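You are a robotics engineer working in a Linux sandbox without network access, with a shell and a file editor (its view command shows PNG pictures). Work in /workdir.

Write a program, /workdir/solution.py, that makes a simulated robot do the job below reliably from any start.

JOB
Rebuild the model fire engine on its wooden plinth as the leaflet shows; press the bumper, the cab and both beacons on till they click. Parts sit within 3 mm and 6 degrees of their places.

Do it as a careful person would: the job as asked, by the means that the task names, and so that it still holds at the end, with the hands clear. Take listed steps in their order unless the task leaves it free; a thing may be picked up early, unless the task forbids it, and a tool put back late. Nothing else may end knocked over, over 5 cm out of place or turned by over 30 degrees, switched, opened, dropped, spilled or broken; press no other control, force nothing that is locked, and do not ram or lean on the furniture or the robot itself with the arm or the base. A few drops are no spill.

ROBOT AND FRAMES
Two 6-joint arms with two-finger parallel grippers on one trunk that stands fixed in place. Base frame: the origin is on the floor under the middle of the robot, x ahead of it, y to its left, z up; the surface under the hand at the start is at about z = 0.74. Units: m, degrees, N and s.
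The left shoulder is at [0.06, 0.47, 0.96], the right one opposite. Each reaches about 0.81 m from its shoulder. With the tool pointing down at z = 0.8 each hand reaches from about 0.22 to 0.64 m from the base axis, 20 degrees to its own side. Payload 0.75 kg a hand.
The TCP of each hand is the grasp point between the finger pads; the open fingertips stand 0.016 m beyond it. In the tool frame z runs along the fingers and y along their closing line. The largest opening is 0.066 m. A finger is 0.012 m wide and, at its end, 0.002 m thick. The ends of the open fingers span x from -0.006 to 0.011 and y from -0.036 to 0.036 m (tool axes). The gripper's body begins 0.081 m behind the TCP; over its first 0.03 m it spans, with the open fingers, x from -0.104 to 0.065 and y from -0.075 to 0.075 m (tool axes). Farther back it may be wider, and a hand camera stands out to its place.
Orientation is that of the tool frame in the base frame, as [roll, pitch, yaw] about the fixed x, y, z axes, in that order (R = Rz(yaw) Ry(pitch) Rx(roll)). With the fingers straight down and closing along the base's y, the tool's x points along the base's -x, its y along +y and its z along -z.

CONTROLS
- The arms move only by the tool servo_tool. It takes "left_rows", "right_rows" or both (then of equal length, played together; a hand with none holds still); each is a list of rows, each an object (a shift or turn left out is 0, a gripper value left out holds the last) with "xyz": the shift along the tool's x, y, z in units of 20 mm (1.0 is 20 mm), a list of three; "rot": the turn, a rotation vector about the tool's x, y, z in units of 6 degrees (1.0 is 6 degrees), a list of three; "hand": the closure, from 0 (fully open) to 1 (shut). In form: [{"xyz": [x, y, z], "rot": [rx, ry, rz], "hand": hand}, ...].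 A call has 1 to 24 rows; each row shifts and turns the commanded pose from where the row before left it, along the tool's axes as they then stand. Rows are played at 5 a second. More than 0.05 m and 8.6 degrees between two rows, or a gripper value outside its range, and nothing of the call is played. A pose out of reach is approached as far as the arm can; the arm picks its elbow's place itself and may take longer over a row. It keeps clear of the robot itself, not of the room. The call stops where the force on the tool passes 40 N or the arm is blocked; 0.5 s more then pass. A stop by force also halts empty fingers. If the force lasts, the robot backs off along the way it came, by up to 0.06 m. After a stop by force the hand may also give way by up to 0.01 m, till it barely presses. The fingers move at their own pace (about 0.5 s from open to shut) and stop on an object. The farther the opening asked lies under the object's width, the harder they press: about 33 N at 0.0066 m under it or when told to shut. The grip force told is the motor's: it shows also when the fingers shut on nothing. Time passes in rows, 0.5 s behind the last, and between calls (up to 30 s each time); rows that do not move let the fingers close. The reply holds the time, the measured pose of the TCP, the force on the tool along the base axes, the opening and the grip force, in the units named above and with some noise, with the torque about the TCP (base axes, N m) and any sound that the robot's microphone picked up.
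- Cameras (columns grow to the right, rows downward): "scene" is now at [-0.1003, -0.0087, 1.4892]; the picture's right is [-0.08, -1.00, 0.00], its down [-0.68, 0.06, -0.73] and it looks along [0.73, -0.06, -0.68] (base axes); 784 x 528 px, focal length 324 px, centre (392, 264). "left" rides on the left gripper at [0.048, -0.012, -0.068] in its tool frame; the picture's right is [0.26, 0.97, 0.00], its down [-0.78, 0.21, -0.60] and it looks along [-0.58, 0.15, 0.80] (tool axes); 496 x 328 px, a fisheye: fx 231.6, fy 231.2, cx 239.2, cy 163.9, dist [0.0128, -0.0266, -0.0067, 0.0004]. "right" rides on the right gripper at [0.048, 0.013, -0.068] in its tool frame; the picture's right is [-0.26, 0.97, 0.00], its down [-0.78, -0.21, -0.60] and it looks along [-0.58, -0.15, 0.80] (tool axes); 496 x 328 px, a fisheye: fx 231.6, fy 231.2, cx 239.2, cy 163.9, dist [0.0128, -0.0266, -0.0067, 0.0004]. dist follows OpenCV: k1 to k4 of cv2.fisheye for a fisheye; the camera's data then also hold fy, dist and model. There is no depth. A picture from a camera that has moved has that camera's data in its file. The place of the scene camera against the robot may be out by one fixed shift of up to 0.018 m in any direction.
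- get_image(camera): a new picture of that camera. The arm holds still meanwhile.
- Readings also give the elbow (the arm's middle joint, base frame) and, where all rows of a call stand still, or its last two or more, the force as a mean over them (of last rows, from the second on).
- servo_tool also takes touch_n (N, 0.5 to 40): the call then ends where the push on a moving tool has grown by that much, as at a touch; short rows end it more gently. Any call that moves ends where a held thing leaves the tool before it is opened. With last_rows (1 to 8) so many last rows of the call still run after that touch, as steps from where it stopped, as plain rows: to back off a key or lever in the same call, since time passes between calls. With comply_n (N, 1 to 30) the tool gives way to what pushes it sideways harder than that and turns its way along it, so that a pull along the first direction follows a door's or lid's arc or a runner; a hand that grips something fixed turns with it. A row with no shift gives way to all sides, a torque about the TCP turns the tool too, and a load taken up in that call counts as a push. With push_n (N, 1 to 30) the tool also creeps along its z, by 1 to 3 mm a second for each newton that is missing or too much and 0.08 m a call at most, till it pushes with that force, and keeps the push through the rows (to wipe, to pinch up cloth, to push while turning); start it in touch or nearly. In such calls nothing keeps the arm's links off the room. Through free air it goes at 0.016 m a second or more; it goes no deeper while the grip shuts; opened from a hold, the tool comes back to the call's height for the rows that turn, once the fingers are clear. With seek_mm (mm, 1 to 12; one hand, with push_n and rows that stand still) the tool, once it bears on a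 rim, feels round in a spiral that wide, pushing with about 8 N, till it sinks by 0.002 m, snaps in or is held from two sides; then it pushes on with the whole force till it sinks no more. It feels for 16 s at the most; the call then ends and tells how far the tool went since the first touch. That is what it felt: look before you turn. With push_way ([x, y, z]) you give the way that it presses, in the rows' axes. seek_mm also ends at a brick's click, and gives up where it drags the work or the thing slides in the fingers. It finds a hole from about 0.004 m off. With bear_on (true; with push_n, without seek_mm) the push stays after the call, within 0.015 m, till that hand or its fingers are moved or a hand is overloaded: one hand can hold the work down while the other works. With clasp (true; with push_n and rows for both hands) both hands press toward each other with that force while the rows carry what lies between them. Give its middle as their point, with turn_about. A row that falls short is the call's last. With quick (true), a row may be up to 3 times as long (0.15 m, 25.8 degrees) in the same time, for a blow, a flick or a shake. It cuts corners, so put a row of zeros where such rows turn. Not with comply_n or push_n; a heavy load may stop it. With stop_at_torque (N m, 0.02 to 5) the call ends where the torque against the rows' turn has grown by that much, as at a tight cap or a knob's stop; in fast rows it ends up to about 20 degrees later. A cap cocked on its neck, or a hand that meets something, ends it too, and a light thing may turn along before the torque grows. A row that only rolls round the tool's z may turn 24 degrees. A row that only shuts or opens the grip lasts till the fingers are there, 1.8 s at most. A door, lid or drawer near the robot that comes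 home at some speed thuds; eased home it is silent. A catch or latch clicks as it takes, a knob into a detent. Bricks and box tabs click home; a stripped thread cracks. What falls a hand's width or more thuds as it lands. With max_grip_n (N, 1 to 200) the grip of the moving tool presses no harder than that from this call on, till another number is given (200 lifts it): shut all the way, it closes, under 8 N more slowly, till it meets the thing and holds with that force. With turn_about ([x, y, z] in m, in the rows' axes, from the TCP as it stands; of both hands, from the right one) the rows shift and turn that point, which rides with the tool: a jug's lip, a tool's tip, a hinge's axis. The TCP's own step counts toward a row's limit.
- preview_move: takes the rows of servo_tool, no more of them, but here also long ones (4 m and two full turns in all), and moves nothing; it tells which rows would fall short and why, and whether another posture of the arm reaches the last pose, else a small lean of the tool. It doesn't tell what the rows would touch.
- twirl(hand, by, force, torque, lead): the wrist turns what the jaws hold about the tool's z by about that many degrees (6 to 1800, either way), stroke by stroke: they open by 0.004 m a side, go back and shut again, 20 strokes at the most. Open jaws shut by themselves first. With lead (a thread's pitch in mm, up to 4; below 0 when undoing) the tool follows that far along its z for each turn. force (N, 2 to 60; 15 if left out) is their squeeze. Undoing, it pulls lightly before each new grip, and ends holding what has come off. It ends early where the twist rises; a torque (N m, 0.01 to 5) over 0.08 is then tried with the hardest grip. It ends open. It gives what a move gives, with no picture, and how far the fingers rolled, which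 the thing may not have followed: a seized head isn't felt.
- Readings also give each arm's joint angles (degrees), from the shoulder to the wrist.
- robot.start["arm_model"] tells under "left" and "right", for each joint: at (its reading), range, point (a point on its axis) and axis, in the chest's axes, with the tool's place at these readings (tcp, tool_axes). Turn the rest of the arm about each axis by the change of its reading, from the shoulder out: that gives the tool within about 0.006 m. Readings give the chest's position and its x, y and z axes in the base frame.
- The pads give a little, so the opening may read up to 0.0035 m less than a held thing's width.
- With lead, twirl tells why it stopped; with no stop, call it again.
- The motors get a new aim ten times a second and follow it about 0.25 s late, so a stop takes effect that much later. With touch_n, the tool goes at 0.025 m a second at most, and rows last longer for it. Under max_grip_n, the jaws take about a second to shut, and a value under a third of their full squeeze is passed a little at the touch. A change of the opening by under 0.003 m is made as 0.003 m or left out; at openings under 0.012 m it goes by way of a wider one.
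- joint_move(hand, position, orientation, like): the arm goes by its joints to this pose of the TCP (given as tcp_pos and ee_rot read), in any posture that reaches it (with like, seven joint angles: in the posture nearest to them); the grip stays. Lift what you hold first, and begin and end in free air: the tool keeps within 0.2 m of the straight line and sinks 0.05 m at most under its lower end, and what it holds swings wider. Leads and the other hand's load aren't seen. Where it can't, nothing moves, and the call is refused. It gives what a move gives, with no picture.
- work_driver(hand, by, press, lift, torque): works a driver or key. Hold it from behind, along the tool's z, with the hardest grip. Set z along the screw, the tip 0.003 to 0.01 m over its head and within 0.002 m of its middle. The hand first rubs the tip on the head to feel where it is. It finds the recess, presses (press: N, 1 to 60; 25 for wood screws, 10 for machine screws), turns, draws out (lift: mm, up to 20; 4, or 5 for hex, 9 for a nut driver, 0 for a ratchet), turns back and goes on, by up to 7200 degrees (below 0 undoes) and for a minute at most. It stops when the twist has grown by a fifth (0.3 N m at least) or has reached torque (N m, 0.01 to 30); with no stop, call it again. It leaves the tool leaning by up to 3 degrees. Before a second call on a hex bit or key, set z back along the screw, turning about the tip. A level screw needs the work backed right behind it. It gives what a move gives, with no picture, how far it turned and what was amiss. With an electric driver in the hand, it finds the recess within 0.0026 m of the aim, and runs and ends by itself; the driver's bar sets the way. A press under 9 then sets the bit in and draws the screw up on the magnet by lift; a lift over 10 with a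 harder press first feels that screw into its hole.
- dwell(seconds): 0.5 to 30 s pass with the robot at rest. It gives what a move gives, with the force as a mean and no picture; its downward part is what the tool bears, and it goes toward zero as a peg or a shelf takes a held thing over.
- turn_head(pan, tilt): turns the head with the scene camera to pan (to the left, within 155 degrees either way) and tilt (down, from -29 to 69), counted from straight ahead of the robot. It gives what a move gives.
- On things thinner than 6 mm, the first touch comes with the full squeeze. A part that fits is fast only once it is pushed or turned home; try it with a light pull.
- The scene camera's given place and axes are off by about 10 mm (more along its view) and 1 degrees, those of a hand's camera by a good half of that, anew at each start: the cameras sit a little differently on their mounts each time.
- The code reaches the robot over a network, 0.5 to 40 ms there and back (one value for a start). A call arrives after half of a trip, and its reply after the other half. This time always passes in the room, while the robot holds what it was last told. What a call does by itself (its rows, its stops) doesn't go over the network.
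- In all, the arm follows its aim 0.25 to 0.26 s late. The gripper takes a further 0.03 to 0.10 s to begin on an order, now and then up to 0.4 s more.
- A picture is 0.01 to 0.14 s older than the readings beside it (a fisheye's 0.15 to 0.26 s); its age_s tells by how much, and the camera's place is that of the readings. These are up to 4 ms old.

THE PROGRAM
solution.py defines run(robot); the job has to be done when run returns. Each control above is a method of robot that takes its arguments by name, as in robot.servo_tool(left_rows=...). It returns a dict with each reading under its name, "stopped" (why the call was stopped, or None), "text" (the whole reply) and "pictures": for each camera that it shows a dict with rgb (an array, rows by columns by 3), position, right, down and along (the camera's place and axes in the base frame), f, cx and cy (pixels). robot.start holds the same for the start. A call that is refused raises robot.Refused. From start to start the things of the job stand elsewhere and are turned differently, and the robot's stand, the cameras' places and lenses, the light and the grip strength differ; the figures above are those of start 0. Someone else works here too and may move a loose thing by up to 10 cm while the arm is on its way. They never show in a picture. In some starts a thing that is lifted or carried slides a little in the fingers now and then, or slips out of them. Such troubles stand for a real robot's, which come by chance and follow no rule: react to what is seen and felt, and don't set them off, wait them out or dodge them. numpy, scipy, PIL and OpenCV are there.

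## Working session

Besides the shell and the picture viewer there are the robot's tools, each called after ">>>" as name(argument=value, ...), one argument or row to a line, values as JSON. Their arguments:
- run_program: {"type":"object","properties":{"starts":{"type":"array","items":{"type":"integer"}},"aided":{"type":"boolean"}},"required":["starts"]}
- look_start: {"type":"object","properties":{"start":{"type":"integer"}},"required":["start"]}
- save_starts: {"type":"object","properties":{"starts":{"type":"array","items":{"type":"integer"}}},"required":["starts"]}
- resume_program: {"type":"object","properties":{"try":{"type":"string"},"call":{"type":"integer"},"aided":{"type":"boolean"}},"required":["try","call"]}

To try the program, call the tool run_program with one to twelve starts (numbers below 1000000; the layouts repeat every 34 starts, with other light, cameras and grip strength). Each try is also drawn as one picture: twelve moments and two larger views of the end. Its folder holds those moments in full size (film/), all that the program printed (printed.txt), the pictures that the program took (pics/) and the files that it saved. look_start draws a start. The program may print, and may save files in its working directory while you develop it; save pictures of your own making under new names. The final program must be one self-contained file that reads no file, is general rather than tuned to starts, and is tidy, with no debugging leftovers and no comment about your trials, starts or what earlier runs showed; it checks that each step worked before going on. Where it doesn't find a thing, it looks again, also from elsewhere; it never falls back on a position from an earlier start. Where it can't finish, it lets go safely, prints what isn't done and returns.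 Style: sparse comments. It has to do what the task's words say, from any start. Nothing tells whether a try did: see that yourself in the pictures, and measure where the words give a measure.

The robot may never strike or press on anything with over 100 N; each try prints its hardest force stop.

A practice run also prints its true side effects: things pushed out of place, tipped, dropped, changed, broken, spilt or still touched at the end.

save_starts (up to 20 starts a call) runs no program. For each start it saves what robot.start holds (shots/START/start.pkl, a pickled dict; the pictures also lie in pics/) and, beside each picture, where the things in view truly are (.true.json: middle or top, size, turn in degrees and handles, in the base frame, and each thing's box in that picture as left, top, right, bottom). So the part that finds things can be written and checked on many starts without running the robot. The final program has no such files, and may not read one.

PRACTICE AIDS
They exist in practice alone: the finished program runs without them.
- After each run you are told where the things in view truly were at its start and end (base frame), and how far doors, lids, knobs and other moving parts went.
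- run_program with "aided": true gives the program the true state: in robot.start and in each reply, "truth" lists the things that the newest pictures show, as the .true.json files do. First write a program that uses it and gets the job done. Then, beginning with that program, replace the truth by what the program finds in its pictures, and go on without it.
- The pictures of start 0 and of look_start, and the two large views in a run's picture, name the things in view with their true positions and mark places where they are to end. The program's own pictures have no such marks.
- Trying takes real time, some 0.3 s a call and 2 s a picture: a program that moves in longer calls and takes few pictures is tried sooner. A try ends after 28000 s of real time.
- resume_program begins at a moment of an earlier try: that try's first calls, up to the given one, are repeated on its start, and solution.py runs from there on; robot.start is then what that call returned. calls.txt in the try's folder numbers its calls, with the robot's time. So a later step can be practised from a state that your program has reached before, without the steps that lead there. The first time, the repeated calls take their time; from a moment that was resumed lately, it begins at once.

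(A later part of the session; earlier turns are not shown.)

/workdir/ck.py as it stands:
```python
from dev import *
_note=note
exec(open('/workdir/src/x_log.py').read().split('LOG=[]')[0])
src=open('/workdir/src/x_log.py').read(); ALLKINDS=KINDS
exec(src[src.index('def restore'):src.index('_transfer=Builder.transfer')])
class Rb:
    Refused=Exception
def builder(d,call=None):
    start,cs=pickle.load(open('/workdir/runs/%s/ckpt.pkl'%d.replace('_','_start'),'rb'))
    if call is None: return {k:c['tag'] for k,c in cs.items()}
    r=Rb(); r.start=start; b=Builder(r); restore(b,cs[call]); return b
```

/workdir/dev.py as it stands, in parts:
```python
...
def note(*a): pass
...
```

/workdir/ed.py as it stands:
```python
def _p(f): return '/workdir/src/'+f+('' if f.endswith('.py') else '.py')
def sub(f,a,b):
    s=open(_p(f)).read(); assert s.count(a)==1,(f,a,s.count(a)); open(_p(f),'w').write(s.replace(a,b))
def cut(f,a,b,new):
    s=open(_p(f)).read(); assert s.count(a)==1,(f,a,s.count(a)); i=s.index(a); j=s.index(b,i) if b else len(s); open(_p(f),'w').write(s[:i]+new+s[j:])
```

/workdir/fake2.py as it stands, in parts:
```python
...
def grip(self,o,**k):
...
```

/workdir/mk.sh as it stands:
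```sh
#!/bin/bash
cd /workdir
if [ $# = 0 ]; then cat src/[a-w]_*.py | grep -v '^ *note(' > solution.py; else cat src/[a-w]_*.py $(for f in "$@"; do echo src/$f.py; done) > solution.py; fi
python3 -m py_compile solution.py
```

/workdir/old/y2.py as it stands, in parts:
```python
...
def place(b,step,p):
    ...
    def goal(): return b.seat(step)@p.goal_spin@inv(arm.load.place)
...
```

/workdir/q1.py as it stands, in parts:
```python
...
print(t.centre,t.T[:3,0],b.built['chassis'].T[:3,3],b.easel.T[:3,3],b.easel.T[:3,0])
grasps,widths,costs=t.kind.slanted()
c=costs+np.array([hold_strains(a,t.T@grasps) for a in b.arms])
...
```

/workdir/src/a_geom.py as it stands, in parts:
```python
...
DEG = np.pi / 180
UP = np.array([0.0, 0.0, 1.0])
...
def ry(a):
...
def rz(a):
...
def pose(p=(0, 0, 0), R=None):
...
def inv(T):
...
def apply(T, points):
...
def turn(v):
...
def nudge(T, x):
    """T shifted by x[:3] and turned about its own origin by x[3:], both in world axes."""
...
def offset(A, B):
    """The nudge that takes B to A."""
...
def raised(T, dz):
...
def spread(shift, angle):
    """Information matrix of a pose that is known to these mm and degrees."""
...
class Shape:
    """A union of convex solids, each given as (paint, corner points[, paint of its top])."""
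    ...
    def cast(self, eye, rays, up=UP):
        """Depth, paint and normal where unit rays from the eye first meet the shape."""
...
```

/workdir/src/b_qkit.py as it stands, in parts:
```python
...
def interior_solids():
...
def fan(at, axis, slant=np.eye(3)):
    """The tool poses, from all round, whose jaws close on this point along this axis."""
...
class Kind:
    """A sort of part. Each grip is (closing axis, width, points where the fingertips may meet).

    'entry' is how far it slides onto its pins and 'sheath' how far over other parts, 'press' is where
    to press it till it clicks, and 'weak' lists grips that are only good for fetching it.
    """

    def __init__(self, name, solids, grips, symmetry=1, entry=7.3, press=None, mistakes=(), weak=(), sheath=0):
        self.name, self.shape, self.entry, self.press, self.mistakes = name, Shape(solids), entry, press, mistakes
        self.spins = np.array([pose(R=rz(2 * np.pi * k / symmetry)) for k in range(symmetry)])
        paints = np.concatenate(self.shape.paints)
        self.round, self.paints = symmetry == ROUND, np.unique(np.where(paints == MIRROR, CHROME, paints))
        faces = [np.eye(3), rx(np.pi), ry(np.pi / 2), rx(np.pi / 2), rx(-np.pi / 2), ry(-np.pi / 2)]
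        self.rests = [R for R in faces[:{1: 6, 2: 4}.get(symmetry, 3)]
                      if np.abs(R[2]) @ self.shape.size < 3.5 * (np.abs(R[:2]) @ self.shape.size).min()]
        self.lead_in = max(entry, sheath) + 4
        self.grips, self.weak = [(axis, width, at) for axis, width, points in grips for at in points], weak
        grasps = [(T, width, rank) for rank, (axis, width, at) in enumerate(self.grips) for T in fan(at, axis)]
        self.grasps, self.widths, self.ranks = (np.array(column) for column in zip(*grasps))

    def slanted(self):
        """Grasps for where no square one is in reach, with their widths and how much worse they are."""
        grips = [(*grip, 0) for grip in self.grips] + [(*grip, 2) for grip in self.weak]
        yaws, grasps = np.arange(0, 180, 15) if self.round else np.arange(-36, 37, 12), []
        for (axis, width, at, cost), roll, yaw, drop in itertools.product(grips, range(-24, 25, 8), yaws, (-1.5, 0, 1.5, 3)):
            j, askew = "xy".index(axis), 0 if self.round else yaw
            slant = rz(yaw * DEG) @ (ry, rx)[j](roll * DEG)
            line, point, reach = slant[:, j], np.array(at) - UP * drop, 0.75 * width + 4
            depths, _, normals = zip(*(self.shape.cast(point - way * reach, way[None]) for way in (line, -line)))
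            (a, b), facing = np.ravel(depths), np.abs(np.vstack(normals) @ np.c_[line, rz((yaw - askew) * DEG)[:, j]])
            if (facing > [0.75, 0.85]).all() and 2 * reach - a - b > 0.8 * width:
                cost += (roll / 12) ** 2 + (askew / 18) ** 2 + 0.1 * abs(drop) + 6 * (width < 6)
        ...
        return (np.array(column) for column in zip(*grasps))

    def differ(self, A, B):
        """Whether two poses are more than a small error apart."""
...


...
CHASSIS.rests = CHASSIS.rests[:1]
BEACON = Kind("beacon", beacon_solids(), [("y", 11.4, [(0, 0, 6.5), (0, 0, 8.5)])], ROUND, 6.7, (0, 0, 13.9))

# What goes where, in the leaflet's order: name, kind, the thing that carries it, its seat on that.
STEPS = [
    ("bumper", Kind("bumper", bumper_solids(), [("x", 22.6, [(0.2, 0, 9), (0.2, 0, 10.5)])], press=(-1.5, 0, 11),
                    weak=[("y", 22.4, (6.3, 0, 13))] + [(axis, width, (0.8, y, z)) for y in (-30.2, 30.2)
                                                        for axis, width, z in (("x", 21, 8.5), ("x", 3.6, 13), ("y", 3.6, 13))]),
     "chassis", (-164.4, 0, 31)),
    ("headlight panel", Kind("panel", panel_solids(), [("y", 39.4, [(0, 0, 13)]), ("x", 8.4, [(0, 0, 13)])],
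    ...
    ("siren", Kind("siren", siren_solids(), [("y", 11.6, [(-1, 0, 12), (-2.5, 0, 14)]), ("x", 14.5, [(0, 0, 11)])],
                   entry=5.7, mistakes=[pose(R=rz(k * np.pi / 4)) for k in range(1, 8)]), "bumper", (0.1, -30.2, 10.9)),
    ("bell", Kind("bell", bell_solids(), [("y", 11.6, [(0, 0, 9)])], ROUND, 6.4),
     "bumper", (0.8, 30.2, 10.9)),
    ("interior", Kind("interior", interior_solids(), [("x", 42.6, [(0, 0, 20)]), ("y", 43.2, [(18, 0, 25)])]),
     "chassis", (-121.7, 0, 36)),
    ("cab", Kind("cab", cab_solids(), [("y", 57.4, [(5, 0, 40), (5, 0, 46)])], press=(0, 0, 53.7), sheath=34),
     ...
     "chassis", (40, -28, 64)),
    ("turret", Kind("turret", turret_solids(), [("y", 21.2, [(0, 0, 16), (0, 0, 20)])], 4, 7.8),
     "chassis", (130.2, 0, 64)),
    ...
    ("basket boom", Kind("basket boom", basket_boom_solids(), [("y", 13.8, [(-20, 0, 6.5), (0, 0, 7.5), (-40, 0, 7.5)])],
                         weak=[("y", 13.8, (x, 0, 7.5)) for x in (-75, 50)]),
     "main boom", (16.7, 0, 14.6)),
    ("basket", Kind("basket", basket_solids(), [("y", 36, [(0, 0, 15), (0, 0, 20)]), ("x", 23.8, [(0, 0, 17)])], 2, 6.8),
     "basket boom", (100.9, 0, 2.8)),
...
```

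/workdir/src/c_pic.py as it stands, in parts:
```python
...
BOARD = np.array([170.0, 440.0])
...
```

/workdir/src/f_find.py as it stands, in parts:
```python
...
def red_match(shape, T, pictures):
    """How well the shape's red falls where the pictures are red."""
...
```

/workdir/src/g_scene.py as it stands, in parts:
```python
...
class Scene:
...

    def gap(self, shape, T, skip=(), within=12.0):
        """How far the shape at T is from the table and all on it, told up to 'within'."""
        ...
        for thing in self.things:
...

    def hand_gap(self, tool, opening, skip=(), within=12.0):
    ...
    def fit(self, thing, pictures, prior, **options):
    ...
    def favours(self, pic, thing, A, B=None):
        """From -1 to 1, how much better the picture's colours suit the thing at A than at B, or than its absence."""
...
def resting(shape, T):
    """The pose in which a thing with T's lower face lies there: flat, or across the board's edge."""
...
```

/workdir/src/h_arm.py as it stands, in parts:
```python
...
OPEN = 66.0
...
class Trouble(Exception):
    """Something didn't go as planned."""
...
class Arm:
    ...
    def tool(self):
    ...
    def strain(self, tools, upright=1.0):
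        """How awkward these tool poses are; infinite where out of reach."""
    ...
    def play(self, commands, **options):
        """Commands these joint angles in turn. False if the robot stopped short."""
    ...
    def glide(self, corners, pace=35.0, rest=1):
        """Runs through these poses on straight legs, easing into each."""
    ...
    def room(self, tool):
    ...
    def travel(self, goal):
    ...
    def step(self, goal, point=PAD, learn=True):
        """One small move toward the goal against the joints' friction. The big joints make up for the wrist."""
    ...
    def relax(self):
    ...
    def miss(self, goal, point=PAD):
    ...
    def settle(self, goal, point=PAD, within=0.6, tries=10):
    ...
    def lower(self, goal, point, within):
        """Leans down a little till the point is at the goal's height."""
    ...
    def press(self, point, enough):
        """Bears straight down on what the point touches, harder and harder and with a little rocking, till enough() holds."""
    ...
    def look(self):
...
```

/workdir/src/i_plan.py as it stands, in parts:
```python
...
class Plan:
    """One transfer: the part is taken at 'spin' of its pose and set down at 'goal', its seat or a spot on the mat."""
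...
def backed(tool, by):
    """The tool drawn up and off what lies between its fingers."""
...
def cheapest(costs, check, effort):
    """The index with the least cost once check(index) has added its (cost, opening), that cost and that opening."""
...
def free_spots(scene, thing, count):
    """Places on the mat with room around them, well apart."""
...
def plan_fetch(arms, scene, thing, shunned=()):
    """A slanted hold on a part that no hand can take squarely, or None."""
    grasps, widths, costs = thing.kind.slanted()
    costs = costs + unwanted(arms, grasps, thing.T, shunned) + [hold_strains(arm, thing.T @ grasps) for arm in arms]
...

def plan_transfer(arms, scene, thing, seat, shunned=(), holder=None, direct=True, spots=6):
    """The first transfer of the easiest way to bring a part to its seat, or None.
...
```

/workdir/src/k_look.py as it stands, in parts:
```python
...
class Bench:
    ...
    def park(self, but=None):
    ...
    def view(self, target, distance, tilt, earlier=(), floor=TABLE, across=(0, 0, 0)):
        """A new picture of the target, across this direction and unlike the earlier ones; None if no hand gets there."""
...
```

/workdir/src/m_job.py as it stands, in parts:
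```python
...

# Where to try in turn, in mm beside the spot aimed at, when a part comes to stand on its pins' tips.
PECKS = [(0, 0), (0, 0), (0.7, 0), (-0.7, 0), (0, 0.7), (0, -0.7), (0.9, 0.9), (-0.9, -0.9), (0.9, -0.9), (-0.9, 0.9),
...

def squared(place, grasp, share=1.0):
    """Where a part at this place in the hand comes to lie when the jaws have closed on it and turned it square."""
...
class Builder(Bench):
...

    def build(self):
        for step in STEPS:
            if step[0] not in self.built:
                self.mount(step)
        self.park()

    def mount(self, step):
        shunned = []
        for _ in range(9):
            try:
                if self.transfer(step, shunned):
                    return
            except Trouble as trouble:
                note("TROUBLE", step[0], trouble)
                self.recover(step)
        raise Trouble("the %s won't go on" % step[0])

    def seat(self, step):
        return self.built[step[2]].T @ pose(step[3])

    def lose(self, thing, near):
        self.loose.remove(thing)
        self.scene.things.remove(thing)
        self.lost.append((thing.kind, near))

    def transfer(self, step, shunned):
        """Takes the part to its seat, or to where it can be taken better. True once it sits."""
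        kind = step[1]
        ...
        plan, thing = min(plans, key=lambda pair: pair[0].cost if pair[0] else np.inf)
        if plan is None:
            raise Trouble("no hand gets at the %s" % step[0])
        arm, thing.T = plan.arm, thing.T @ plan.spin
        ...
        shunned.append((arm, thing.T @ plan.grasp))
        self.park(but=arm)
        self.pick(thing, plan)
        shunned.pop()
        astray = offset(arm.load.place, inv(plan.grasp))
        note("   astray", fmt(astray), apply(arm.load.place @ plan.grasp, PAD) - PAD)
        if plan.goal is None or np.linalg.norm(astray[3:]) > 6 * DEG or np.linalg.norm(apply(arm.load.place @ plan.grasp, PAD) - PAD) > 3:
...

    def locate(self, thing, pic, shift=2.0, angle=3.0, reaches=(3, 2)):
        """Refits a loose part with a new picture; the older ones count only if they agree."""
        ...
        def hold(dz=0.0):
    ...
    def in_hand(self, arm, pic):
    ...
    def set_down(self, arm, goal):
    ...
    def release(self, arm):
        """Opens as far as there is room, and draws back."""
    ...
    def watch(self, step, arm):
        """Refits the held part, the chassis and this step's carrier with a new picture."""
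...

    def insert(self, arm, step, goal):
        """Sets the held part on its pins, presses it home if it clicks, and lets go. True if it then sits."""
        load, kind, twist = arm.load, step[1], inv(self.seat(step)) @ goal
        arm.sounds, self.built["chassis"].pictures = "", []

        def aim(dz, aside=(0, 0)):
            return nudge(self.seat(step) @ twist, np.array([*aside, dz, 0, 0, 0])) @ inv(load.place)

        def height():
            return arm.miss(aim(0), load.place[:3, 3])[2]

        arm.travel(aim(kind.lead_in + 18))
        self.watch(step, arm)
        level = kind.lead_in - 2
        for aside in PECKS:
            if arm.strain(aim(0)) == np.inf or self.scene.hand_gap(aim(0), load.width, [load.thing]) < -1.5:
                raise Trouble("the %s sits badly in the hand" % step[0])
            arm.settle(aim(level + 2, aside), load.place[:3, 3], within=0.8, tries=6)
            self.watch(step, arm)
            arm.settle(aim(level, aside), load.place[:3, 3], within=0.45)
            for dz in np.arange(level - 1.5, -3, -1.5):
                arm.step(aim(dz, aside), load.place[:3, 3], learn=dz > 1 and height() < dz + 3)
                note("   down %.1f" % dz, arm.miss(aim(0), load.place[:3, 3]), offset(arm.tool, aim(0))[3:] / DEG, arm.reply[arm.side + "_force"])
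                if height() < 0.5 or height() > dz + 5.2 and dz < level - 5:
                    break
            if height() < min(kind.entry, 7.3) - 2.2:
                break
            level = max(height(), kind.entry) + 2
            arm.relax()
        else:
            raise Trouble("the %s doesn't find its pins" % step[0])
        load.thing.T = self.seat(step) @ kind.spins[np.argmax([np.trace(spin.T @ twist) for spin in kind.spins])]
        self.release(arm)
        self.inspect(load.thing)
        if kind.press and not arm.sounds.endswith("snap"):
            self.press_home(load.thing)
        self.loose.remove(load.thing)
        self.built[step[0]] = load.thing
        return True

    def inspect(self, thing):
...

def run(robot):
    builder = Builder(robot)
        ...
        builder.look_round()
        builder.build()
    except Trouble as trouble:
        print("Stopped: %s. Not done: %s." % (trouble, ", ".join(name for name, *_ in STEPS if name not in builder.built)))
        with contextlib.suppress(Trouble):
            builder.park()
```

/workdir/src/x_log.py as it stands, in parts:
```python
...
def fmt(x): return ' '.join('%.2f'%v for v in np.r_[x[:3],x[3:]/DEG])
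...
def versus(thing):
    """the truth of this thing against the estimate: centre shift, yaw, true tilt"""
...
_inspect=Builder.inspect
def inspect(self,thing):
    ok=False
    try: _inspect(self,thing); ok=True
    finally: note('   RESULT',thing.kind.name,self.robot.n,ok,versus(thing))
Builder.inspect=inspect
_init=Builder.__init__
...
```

```bash
cd /workdir && python3 - <<'E'
from ed import *
cut('b_qkit','    def slanted(self):','    def differ','''    def slanted(self, up):
        """Grasps for where no square one serves, with their widths and how much worse they are. 'up' is in the part's axes."""
        grips, frame = [(*grip, 0) for grip in self.grips] + [(*grip, 2) for grip in self.weak], np.eye(3)
        if up[2] < 0.7:
            k = np.abs(up).argmax()
            frame = np.roll(np.eye(3), 2 - k, 1) * [1, np.sign(up[k]), np.sign(up[k])]
            size, middle = np.abs(self.shape.size @ frame), self.shape.middle @ frame
            grips = [("xy"[j], size[j] / 1.5, middle + share * size * np.eye(3)[1 - j] + UP * max(size[2] / 2 - 6, 0), 6 * abs(share))
                     for j in (0, 1) for share in (0, -0.15, 0.15, -0.3, 0.3) if size[j] < 62]
        spun = self.round and up[2] > 0.7
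        yaws, grasps = np.arange(0, 180, 15) if spun else np.arange(-36, 37, 12), []
        for (axis, width, at, cost), roll, yaw, drop in itertools.product(grips, range(-24, 25, 8), yaws, (-1.5, 0, 1.5, 3)):
            j, askew = "xy".index(axis), 0 if spun else yaw
            slant = frame @ rz(yaw * DEG) @ (ry, rx)[j](roll * DEG)
            line, point, reach = slant[:, j], frame @ (np.array(at) - UP * drop), 0.9 * width + 4
            depths, _, normals = zip(*(self.shape.cast(point - way * reach, way[None]) for way in (line, -line)))
            (a, b), facing = np.ravel(depths), np.abs(np.vstack(normals) @ np.c_[line, frame @ rz((yaw - askew) * DEG)[:, j]])
            if (facing > [0.75, 0.85]).all() and 2 * reach - a - b > 0.8 * width:
                cost += (roll / 12) ** 2 + (askew / 18) ** 2 + 0.1 * abs(drop) + 6 * (width < 5)
                grasps += [(T, 2 * reach - a - b + 0.2 * abs(askew), cost) for T in fan(point + line * (a - b) / 2, axis, slant)]
        return (np.array(column) for column in zip(*grasps))

''')
cut('b_qkit','''    'entry' is how far''','        self.spins = ','''    'entry' is how far it slides onto its pins and 'sheath' how far over other parts; 'play' is how far it
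    may be off and still find them. 'press' is where to press it till it clicks, 'tail' where to hold it down
    so that it can't tip, and 'weak' lists grips that are only good for fetching it.
    """

    def __init__(self, name, solids, grips, symmetry=1, entry=7.3, sheath=0, play=1.3, press=None, tail=None,
                 mistakes=(), weak=()):
        self.name, self.shape, self.entry, self.play = name, Shape(solids), entry, play
        self.press, self.tail, self.mistakes = press, tail, mistakes
''')
sub('b_qkit','ROUND, 6.7, (0, 0, 13.9))','ROUND, 6.7, press=(0, 0, 13.9))')
sub('b_qkit','entry=5.7, mistakes','entry=5.7, play=0.7, mistakes')
sub('b_qkit','])], 4, 7.8)','])], 4, 7.8, play=0.7)')
sub('b_qkit','])], 2, 6.8)','])], 2, 6.8, play=0.7)')
sub('b_qkit','''weak=[("y", 13.8, (x, 0, 7.5))''','''tail=(-80, 0, 11.8), weak=[("y", 13.8, (x, 0, 7.5))''')
sub('i_plan','thing.kind.slanted()','thing.kind.slanted(thing.T[2, :3])')
sub('i_plan','''def plan_transfer(''','''def plan_tipping(arm, scene):
    """Where to lean a part that is held wrong side up, so that it falls on a gripped face when let go; or None."""
    load, shape, poses, costs = arm.load, arm.load.thing.shape, [], []
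    level = resting(shape, load.origin)[:3, :3]
    face = np.eye(3)[np.abs(load.place[1, :3]).argmax()]
    brink = np.arctan2(load.width, np.abs(level[2]) @ shape.size) / DEG
    for spot, side, lean, yaw in itertools.product(free_spots(scene, load.thing, 12), [-1] if face[2] else [-1, 1],
                                                   (40, 46, 52, 56, 60), np.arange(0, 360, 20) * DEG):
        R = rz(yaw) @ turn(np.cross(UP, level @ face * side) * lean * DEG) @ level
        T = pose([*spot[:2], 0], R) @ pose(-shape.middle)
        corners = apply(T, shape.corners)
        if lean > brink + 4 and (np.abs(corners[:, :2]) < BOARD - 10).all():
            poses.append(raised(T, -corners[:, 2].min()))
            costs.append(max(brink + 16 - lean, 0) / 2)

    def check(i):
        free = (scene.hand_gap(poses[i] @ inv(load.place), load.width + 5, [load.thing]) > -2
                and scene.gap(shape, raised(poses[i], 1), [load.thing, scene.board], 8) > 7)
        return 0 if free else np.inf, OPEN

    found = poses and cheapest(arm.strain(np.array(poses) @ inv(load.place), 0.3) + costs, check, 1500)
    return Plan(found[1], arm, inv(load.place), load.width, OPEN, goal=poses[found[0][0]]) if found else None


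def touches(spot):
    """Tool poses from all round whose closed fingertips touch this spot, and the point of the tool that does."""
    ways = [rz(toward) @ ry(np.pi - lean) @ rz(spin) for toward in np.arange(-80, 81, 20) * DEG
            for lean in np.arange(0, 50, 6) * DEG for spin in np.arange(0, 360, 15) * DEG]
    tips = np.array([(3.9 - np.clip(50 * R[2, 0], -5, 5), -np.clip(50 * R[2, 1], -1.5, 1.5), 16) for R in ways])
    return np.array([pose(spot, R) @ pose(-tip) for R, tip in zip(ways, tips)]), tips


def touch_strains(arm, tools):
    return arm.strain(tools, 2) + arm.strain(tools + pose(UP * 25) - np.eye(4), 2)


def plan_transfer(''')
sub('g_scene','''    def gap(self''','''    @contextlib.contextmanager
    def sharing(self, things):
        """Counts these things in for a while."""
        self.things += things
        try:
            yield
        finally:
            self.things = [thing for thing in self.things if thing not in things]

    def gap(self''')
cut('m_job','# Where to try in turn','def squared','''# Where to try in turn when a part comes to stand on its pins' tips, in units of its play.
PECKS = np.array([(0, 0), (0, 0), (1, 0), (-1, 0), (0, 1), (0, -1), (1.3, 1.3), (-1.3, -1.3), (1.3, -1.3), (-1.3, 1.3),
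                  (2.4, 0), (-2.4, 0), (0, 2.4), (0, -2.4)])


''')
cut('m_job','    def build(self):','    def seat(','''    def build(self):
        tries, shunned = Counter(), {name: [] for name, *_ in STEPS}
        for _ in range(3):
            while step := next((step for step in STEPS if step[0] not in self.built), None):
                tries[step[0]] += 1
                if tries[step[0]] > 12:
                    raise Trouble("the %s won't go on" % step[0])
                try:
                    self.transfer(step, shunned[step[0]])
                except Trouble as trouble:
                    note("TROUBLE", step[0], trouble)
                    self.recover(step)
                    self.review([step[2]])
            if self.review([name for name, *_ in STEPS]):
                return
        raise Trouble("parts keep coming off")

    def review(self, names):
        """Inspects those of these parts that are only set on; any that has come off is loose again."""
        for name, kind, carrier, _ in STEPS:
            if name in names and name in self.built and not kind.press and kind is not INTERIOR:
                self.loose.append(self.built.pop(name))
                if self.inspect(self.loose[-1]):
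                    self.built[name] = self.loose.pop()
        return all(name in self.built for name in names)

''')
sub('b_qkit','''    ("interior", Kind("interior", interior_solids(), [("x", 42.6, [(0, 0, 20)]), ("y", 43.2, [(18, 0, 25)])]),
     "chassis", (-121.7, 0, 36)),''','''    ("interior", INTERIOR, "chassis", (-121.7, 0, 36)),''')
sub('b_qkit','''
# What goes where''','''INTERIOR = Kind("interior", interior_solids(), [("x", 42.6, [(0, 0, 20)]), ("y", 43.2, [(18, 0, 25)])])

# What goes where''')
sub('m_job','''"""Takes the part to its seat, or to where it can be taken better. True once it sits."""''','''"""Takes the part to its seat, or to where it can be taken better."""''')
cut('m_job','''            if plan is None:
                raise Trouble("there is no room''','    def locate','''            if thing.T[2, 2] < 0.7 and (plan is None or plan.cost > 40) and (tipping := plan_tipping(arm, self.scene)):
                note("   tipping", tipping.cost, tipping.goal[2, :3])
                plan, thing.lead = tipping, 0
            if plan is None:
                raise Trouble("there is no room to set the %s down" % step[0])
        if plan.final:
            self.insert(arm, step, plan.goal)
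        else:
            self.set_down(arm, plan.goal)

    def recover(self, step):
        """Draws the hands up, and sets down what they still hold."""
        for arm, attempt in itertools.product(self.arms, range(4)):
            if arm.load and (arm.width < 1.2 or attempt == 3):
                self.lose(arm.load.thing, arm.tool[:3, 3])
                arm.load = None
            if arm.parked or attempt and not arm.load and arm.width > OPEN - 4:
                continue
            with contextlib.suppress(Trouble):
                if arm.room(arm.tool) < 15:
                    arm.glide([backed(arm.tool, 35)], pace=12)
                if not arm.load:
                    arm.grip(OPEN)
                    continue
                self.in_hand(arm, arm.look())
                plan = attempt < 2 and plan_transfer(self.arms, self.scene, arm.load.thing, self.seat(step), holder=arm, direct=False)
                self.set_down(arm, plan.goal if plan else arm.load.origin)

''')
cut('m_job','    def insert(self','def run(robot)','''    def insert(self, arm, step, goal):
        """Sets the held part on its pins, lets go, and presses it home if it clicks."""
        thing, twist = arm.load.thing, inv(self.seat(step)) @ goal
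        arm.sounds, self.built["chassis"].pictures = "", []
        arm.travel(raised(goal, thing.kind.lead_in + 18) @ inv(arm.load.place))
        self.watch(step, arm)
        with self.steadying(self.built[step[2]], arm):
            self.peck(arm, step, twist)
            thing.T = self.seat(step) @ max(thing.kind.spins, key=lambda spin: np.trace(spin.T @ twist))
            self.release(arm)
        if not self.inspect(thing):
            raise Trouble("the %s doesn't sit" % step[0])
        if thing.kind.press and not arm.sounds.endswith("snap"):
            self.press_home(thing)
        self.loose.remove(thing)
        self.built[step[0]] = thing

    def peck(self, arm, step, twist):
        """Lowers the held part gently, here and there if need be, till it slides onto its pins."""
        load, kind = arm.load, step[1]
        level, low_enough = kind.lead_in - 2, 2.0 if self.built[step[2]].kind.tail else 0.5

        def aim(dz, aside=(0, 0)):
            return nudge(self.seat(step) @ twist, np.array([*aside, dz, 0, 0, 0])) @ inv(load.place)

        def height():
            return arm.miss(aim(0), load.place[:3, 3])[2]

        for aside in PECKS * kind.play:
            if arm.strain(aim(0)) == np.inf or self.scene.hand_gap(aim(0), load.width, [load.thing]) < -1.5:
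                raise Trouble("the %s sits badly in the hand" % step[0])
            arm.settle(aim(level + 2, aside), load.place[:3, 3], within=0.8, tries=6)
            self.watch(step, arm)
            arm.settle(aim(level, aside), load.place[:3, 3], within=0.45)
            for dz in np.arange(level - 1.5, -3, -1.5):
                arm.step(aim(dz, aside), load.place[:3, 3], learn=dz > 1 and height() < dz + 3)
                note("   down %.1f" % dz, arm.miss(aim(0), load.place[:3, 3]), offset(arm.tool, aim(0))[3:] / DEG, arm.reply[arm.side + "_force"])
                if height() < low_enough or height() > dz + 5.2 and dz < level - 5:
                    break
            if height() < min(kind.entry, 7.3) - 2.2:
                return
            level = max(height(), kind.entry) + 2
            arm.relax()
        raise Trouble("the %s doesn't find its pins" % step[0])

    @contextlib.contextmanager
    def steadying(self, carrier, busy):
        """Rests the other hand's fingertips on the tail of a part that would tip under the busy hand's push."""
        arm, found = next(arm for arm in self.arms if arm is not busy), None
        if carrier.kind.tail and arm.outward * (apply(carrier.T, carrier.kind.tail) - busy.tool[:3, 3])[1] > 0:
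            tools, tips = touches(apply(carrier.T, carrier.kind.tail))
            apart = np.linalg.norm((tools - busy.tool)[:, :3] @ [0, 0, -130, 1], axis=1)
            with self.scene.sharing(busy.hand):
                found = cheapest(touch_strains(arm, tools) + (np.maximum(320 - apart, 0) / 25) ** 2, lambda i: (
                    0 if self.scene.hand_gap(tools[i], 0, [carrier]) > 6 else np.inf, 0), 400)
        if found is None:
            yield
            return
        touch, tip = tools[found[0]], tips[found[0]]
        note("   STEADY", touch[:3, 2], "%.1f" % found[1], apart[found[0]])
        try:
            with self.scene.sharing(busy.hand):
                self.approach(arm, touch, tip)
            arm.lower(raised(touch, 1), tip, 0)
            arm.relax()
            note("   steady at", arm.miss(touch, tip))
            with self.scene.sharing(arm.hand):
                yield
        finally:
            with self.scene.sharing(busy.hand):
                if not arm.parked:
                    arm.glide([raised(arm.tool, 25)], pace=12)
                self.park(but=busy)
                arm.grip(OPEN)

    def approach(self, arm, touch, tip):
        """Brings the closed fingertips to just over where they are to touch."""
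        arm.grip(0)
        arm.travel(raised(touch, 16))
        arm.look()
        for dz in (8, 4):
            arm.settle(raised(touch, dz), tip, within=0.6)

    def inspect(self, thing):
        """Whether a part, seen from the side, is down on its seat and the right way round."""
        pic = self.view(thing.centre, max(110, thing.shape.radius + 30), 48, across=thing.length)
        if pic is None:
            return True
        seat, fits = thing.T, []
        for T in [raised(seat, 0.8), raised(seat, 7.3)] + [seat @ mistake for mistake in thing.kind.mistakes]:
            thing.T = T
            T, _, share = self.scene.fit(thing, [pic], spread(np.array([0.4, 0.4, 0.9]), 1), reaches=(3, 2))
            fits.append((share + red_match(thing.shape, T, [pic]) + self.scene.favours(pic, thing, T, fits[0][1] if fits else T), T))
        merit, thing.T = max(fits, key=lambda fit: fit[0])
        note("   SITS", thing.kind.name, pic.n, fmt(offset(fits[0][1], seat)), [round(fit[0] - fits[0][0], 2) for fit in fits[1:]], "there %.2f" % self.scene.favours(pic, thing, thing.T))
        if self.scene.favours(pic, thing, thing.T) < -0.05:
            self.lose(thing, thing.centre)
            return False
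        if merit > fits[0][0] + 0.4:
            return False
        thing.T = seat
        return True

    def press_home(self, thing):
        """Presses on the part with closed fingertips till it clicks."""
        tools, tips = touches(apply(thing.T, thing.kind.press))
        costs, arm = min(((touch_strains(arm, tools), arm) for arm in self.arms), key=lambda option: option[0].min() + option[1].parked)
        self.park(but=arm)
        arm.sounds = ""
        for _ in range(8):
            found = cheapest(costs, lambda i: (0.3 * max(4 - self.scene.hand_gap(tools[i], 0, [thing], 4), 0) ** 2, 0), 400)
            if found is None or arm.sounds.endswith("snap"):
                break
            touch, tip = tools[found[0]], tips[found[0]]
            note("   PRESS", thing.kind.name, touch[:3, 2], touch[:3, 0], "%.1f" % found[1])
            costs += np.abs(tools - touch)[:, :3, :3].max((1, 2)) < 0.6
            self.approach(arm, touch, tip)
            for dz in (2, 0, -1):
                arm.step(raised(touch, dz), tip, learn=False)
            arm.press(tip, lambda: arm.sounds.endswith("snap") or arm.miss(touch, tip)[2] < -3)
            arm.glide([raised(touch, 25)], pace=12)
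        if not arm.sounds.endswith("snap"):
            print("No click was heard from the %s." % thing.kind.name)
        arm.grip(OPEN)


''')
sub('m_job','''        builder.build()
    except Trouble as trouble:
        print("Stopped: %s. Not done: %s." % (trouble, ", ".join(name for name, *_ in STEPS if name not in builder.built)))
        with contextlib.suppress(Trouble):
            builder.park()''','''        builder.build()
    except Trouble as trouble:
        print("Stopped: %s. Not done: %s." % (trouble, ", ".join(name for name, *_ in STEPS if name not in builder.built)))
    with contextlib.suppress(Trouble):
        builder.park()''')
sub('k_look','''            self.park(but=arm)
            arm.travel(tool)
        finally:''','''            self.park(but=arm)
            arm.travel(tool)
        except Trouble:
            return None
        finally:''')
cut('x_log','def inspect(self,thing):','Builder.inspect=inspect','''def inspect(self,thing):
    ok=_inspect(self,thing); note('   RESULT',thing.kind.name,self.robot.n,ok,versus(thing)); return ok
''')
E
./mk.sh x_log && timeout 500 python3 fake2.py 18 | tail -3 | cut -c1-600; grep -E 'STEADY|steady' /tmp/fk/notes.txt; sed -i 's/t.kind.slanted()/t.kind.slanted(t.T[2,:3])/' q1.py; python3 q1.py | cut -c1-200 | tail -6
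```

```text
No click was heard from the beacon.
No click was heard from the beacon.
built 16 calls 1344 pictures 180 troubles []
[1271]    STEADY [ 0.12 -0.66 -0.74] 10.9 280.9180514202358
[1281]    steady at [ 0.   -0.    0.01]
0 6 0 280 None
0 6 1 362 (((np.int64(1), np.int64(74738)), np.float64(11.715040153679094), 32), np.float64(4.182978334107359), array([ 0.8 , 30.22, 14.49]), array([ 0.13,  0.27, -0.95]))
6 21.9 0 1549 (((np.int64(1), np.int64(56827)), np.float64(8.823355325871397), np.float64(25.38072985032897)), np.float64(20.38072985032897), array([ 1.31, 30.2 ,  8.5 ]), array([ 0.01,  0.38, -0.92])
6 21.9 1 1418 (((np.int64(1), np.int64(76946)), np.float64(12.632186752156004), 32), np.float64(6.58828184312189), array([ 0.8, 30.2, 13. ]), array([ 0.1 ,  0.16, -0.98]))
21.9 40 0 1994 None
21.9 40 1 81 None
```

```bash
cd /workdir && ls && wc -l src/*.py solution.py && cat mk.sh && ls runs | tail -20
```

```text
__pycache__
both.sh
c1.py
c2.py
cfit.py
ck.py
crops.py
d1.py
d2.py
d3.py
d4.py
d5.py
dev.py
e1.py
e2.py
e3.py
ed.py
f1.py
fake.py
fake2.py
ffit.py
g1.py
g2.py
k1.py
lay.py
mfit.py
mk.sh
n.sh
o3.py
old
ortho.py
p1.py
p2.py
p3.py
p4.py
p5.py
p6.py
pfit.py
pics
plot.py
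prep.py
q1.py
q2.py
q3.py
q4.py
q5.py
q6.py
runs
s1.py
shots
solution.py
src
start0
t1.py
t10.py
t11.py
t2.py
t3.py
t4.py
t5.py
t6.py
t7.py
t8.py
t9.py
tab.py
tab2.py
tab3.py
u1.py
u2.py
u3.py
u4.py
u5.py
u6.py
u7.py
util.py
v
v1.py
v2.py
v3.py
v4.py
v5.py
w1.py
   213 src/a_geom.py
    24 src/b_prim.py
   245 src/b_qkit.py
   212 src/c_pic.py
   105 src/d_kin.py
    69 src/e_fit.py
    64 src/e_load.py
   174 src/f_find.py
   267 src/g_scene.py
   260 src/h_arm.py
   202 src/i_plan.py
   132 src/k_look.py
   373 src/m_job.py
   125 src/x_log.py
  2465 solution.py
  4930 total
#!/bin/bash
cd /workdir
if [ $# = 0 ]; then cat src/[a-w]_*.py | grep -v '^ *note(' > solution.py; else cat src/[a-w]_*.py $(for f in "$@"; do echo src/$f.py; done) > solution.py; fi
python3 -m py_compile solution.py
016_start18
016_start8
017_start10
017_start18
017_start25
017_start6
018_start35
018_start36
018_start37
018_start38
019_start69
019_start70
019_start71
019_start72
020_start106
020_start73
020_start75
020_start77
020_start79
020_start81
```

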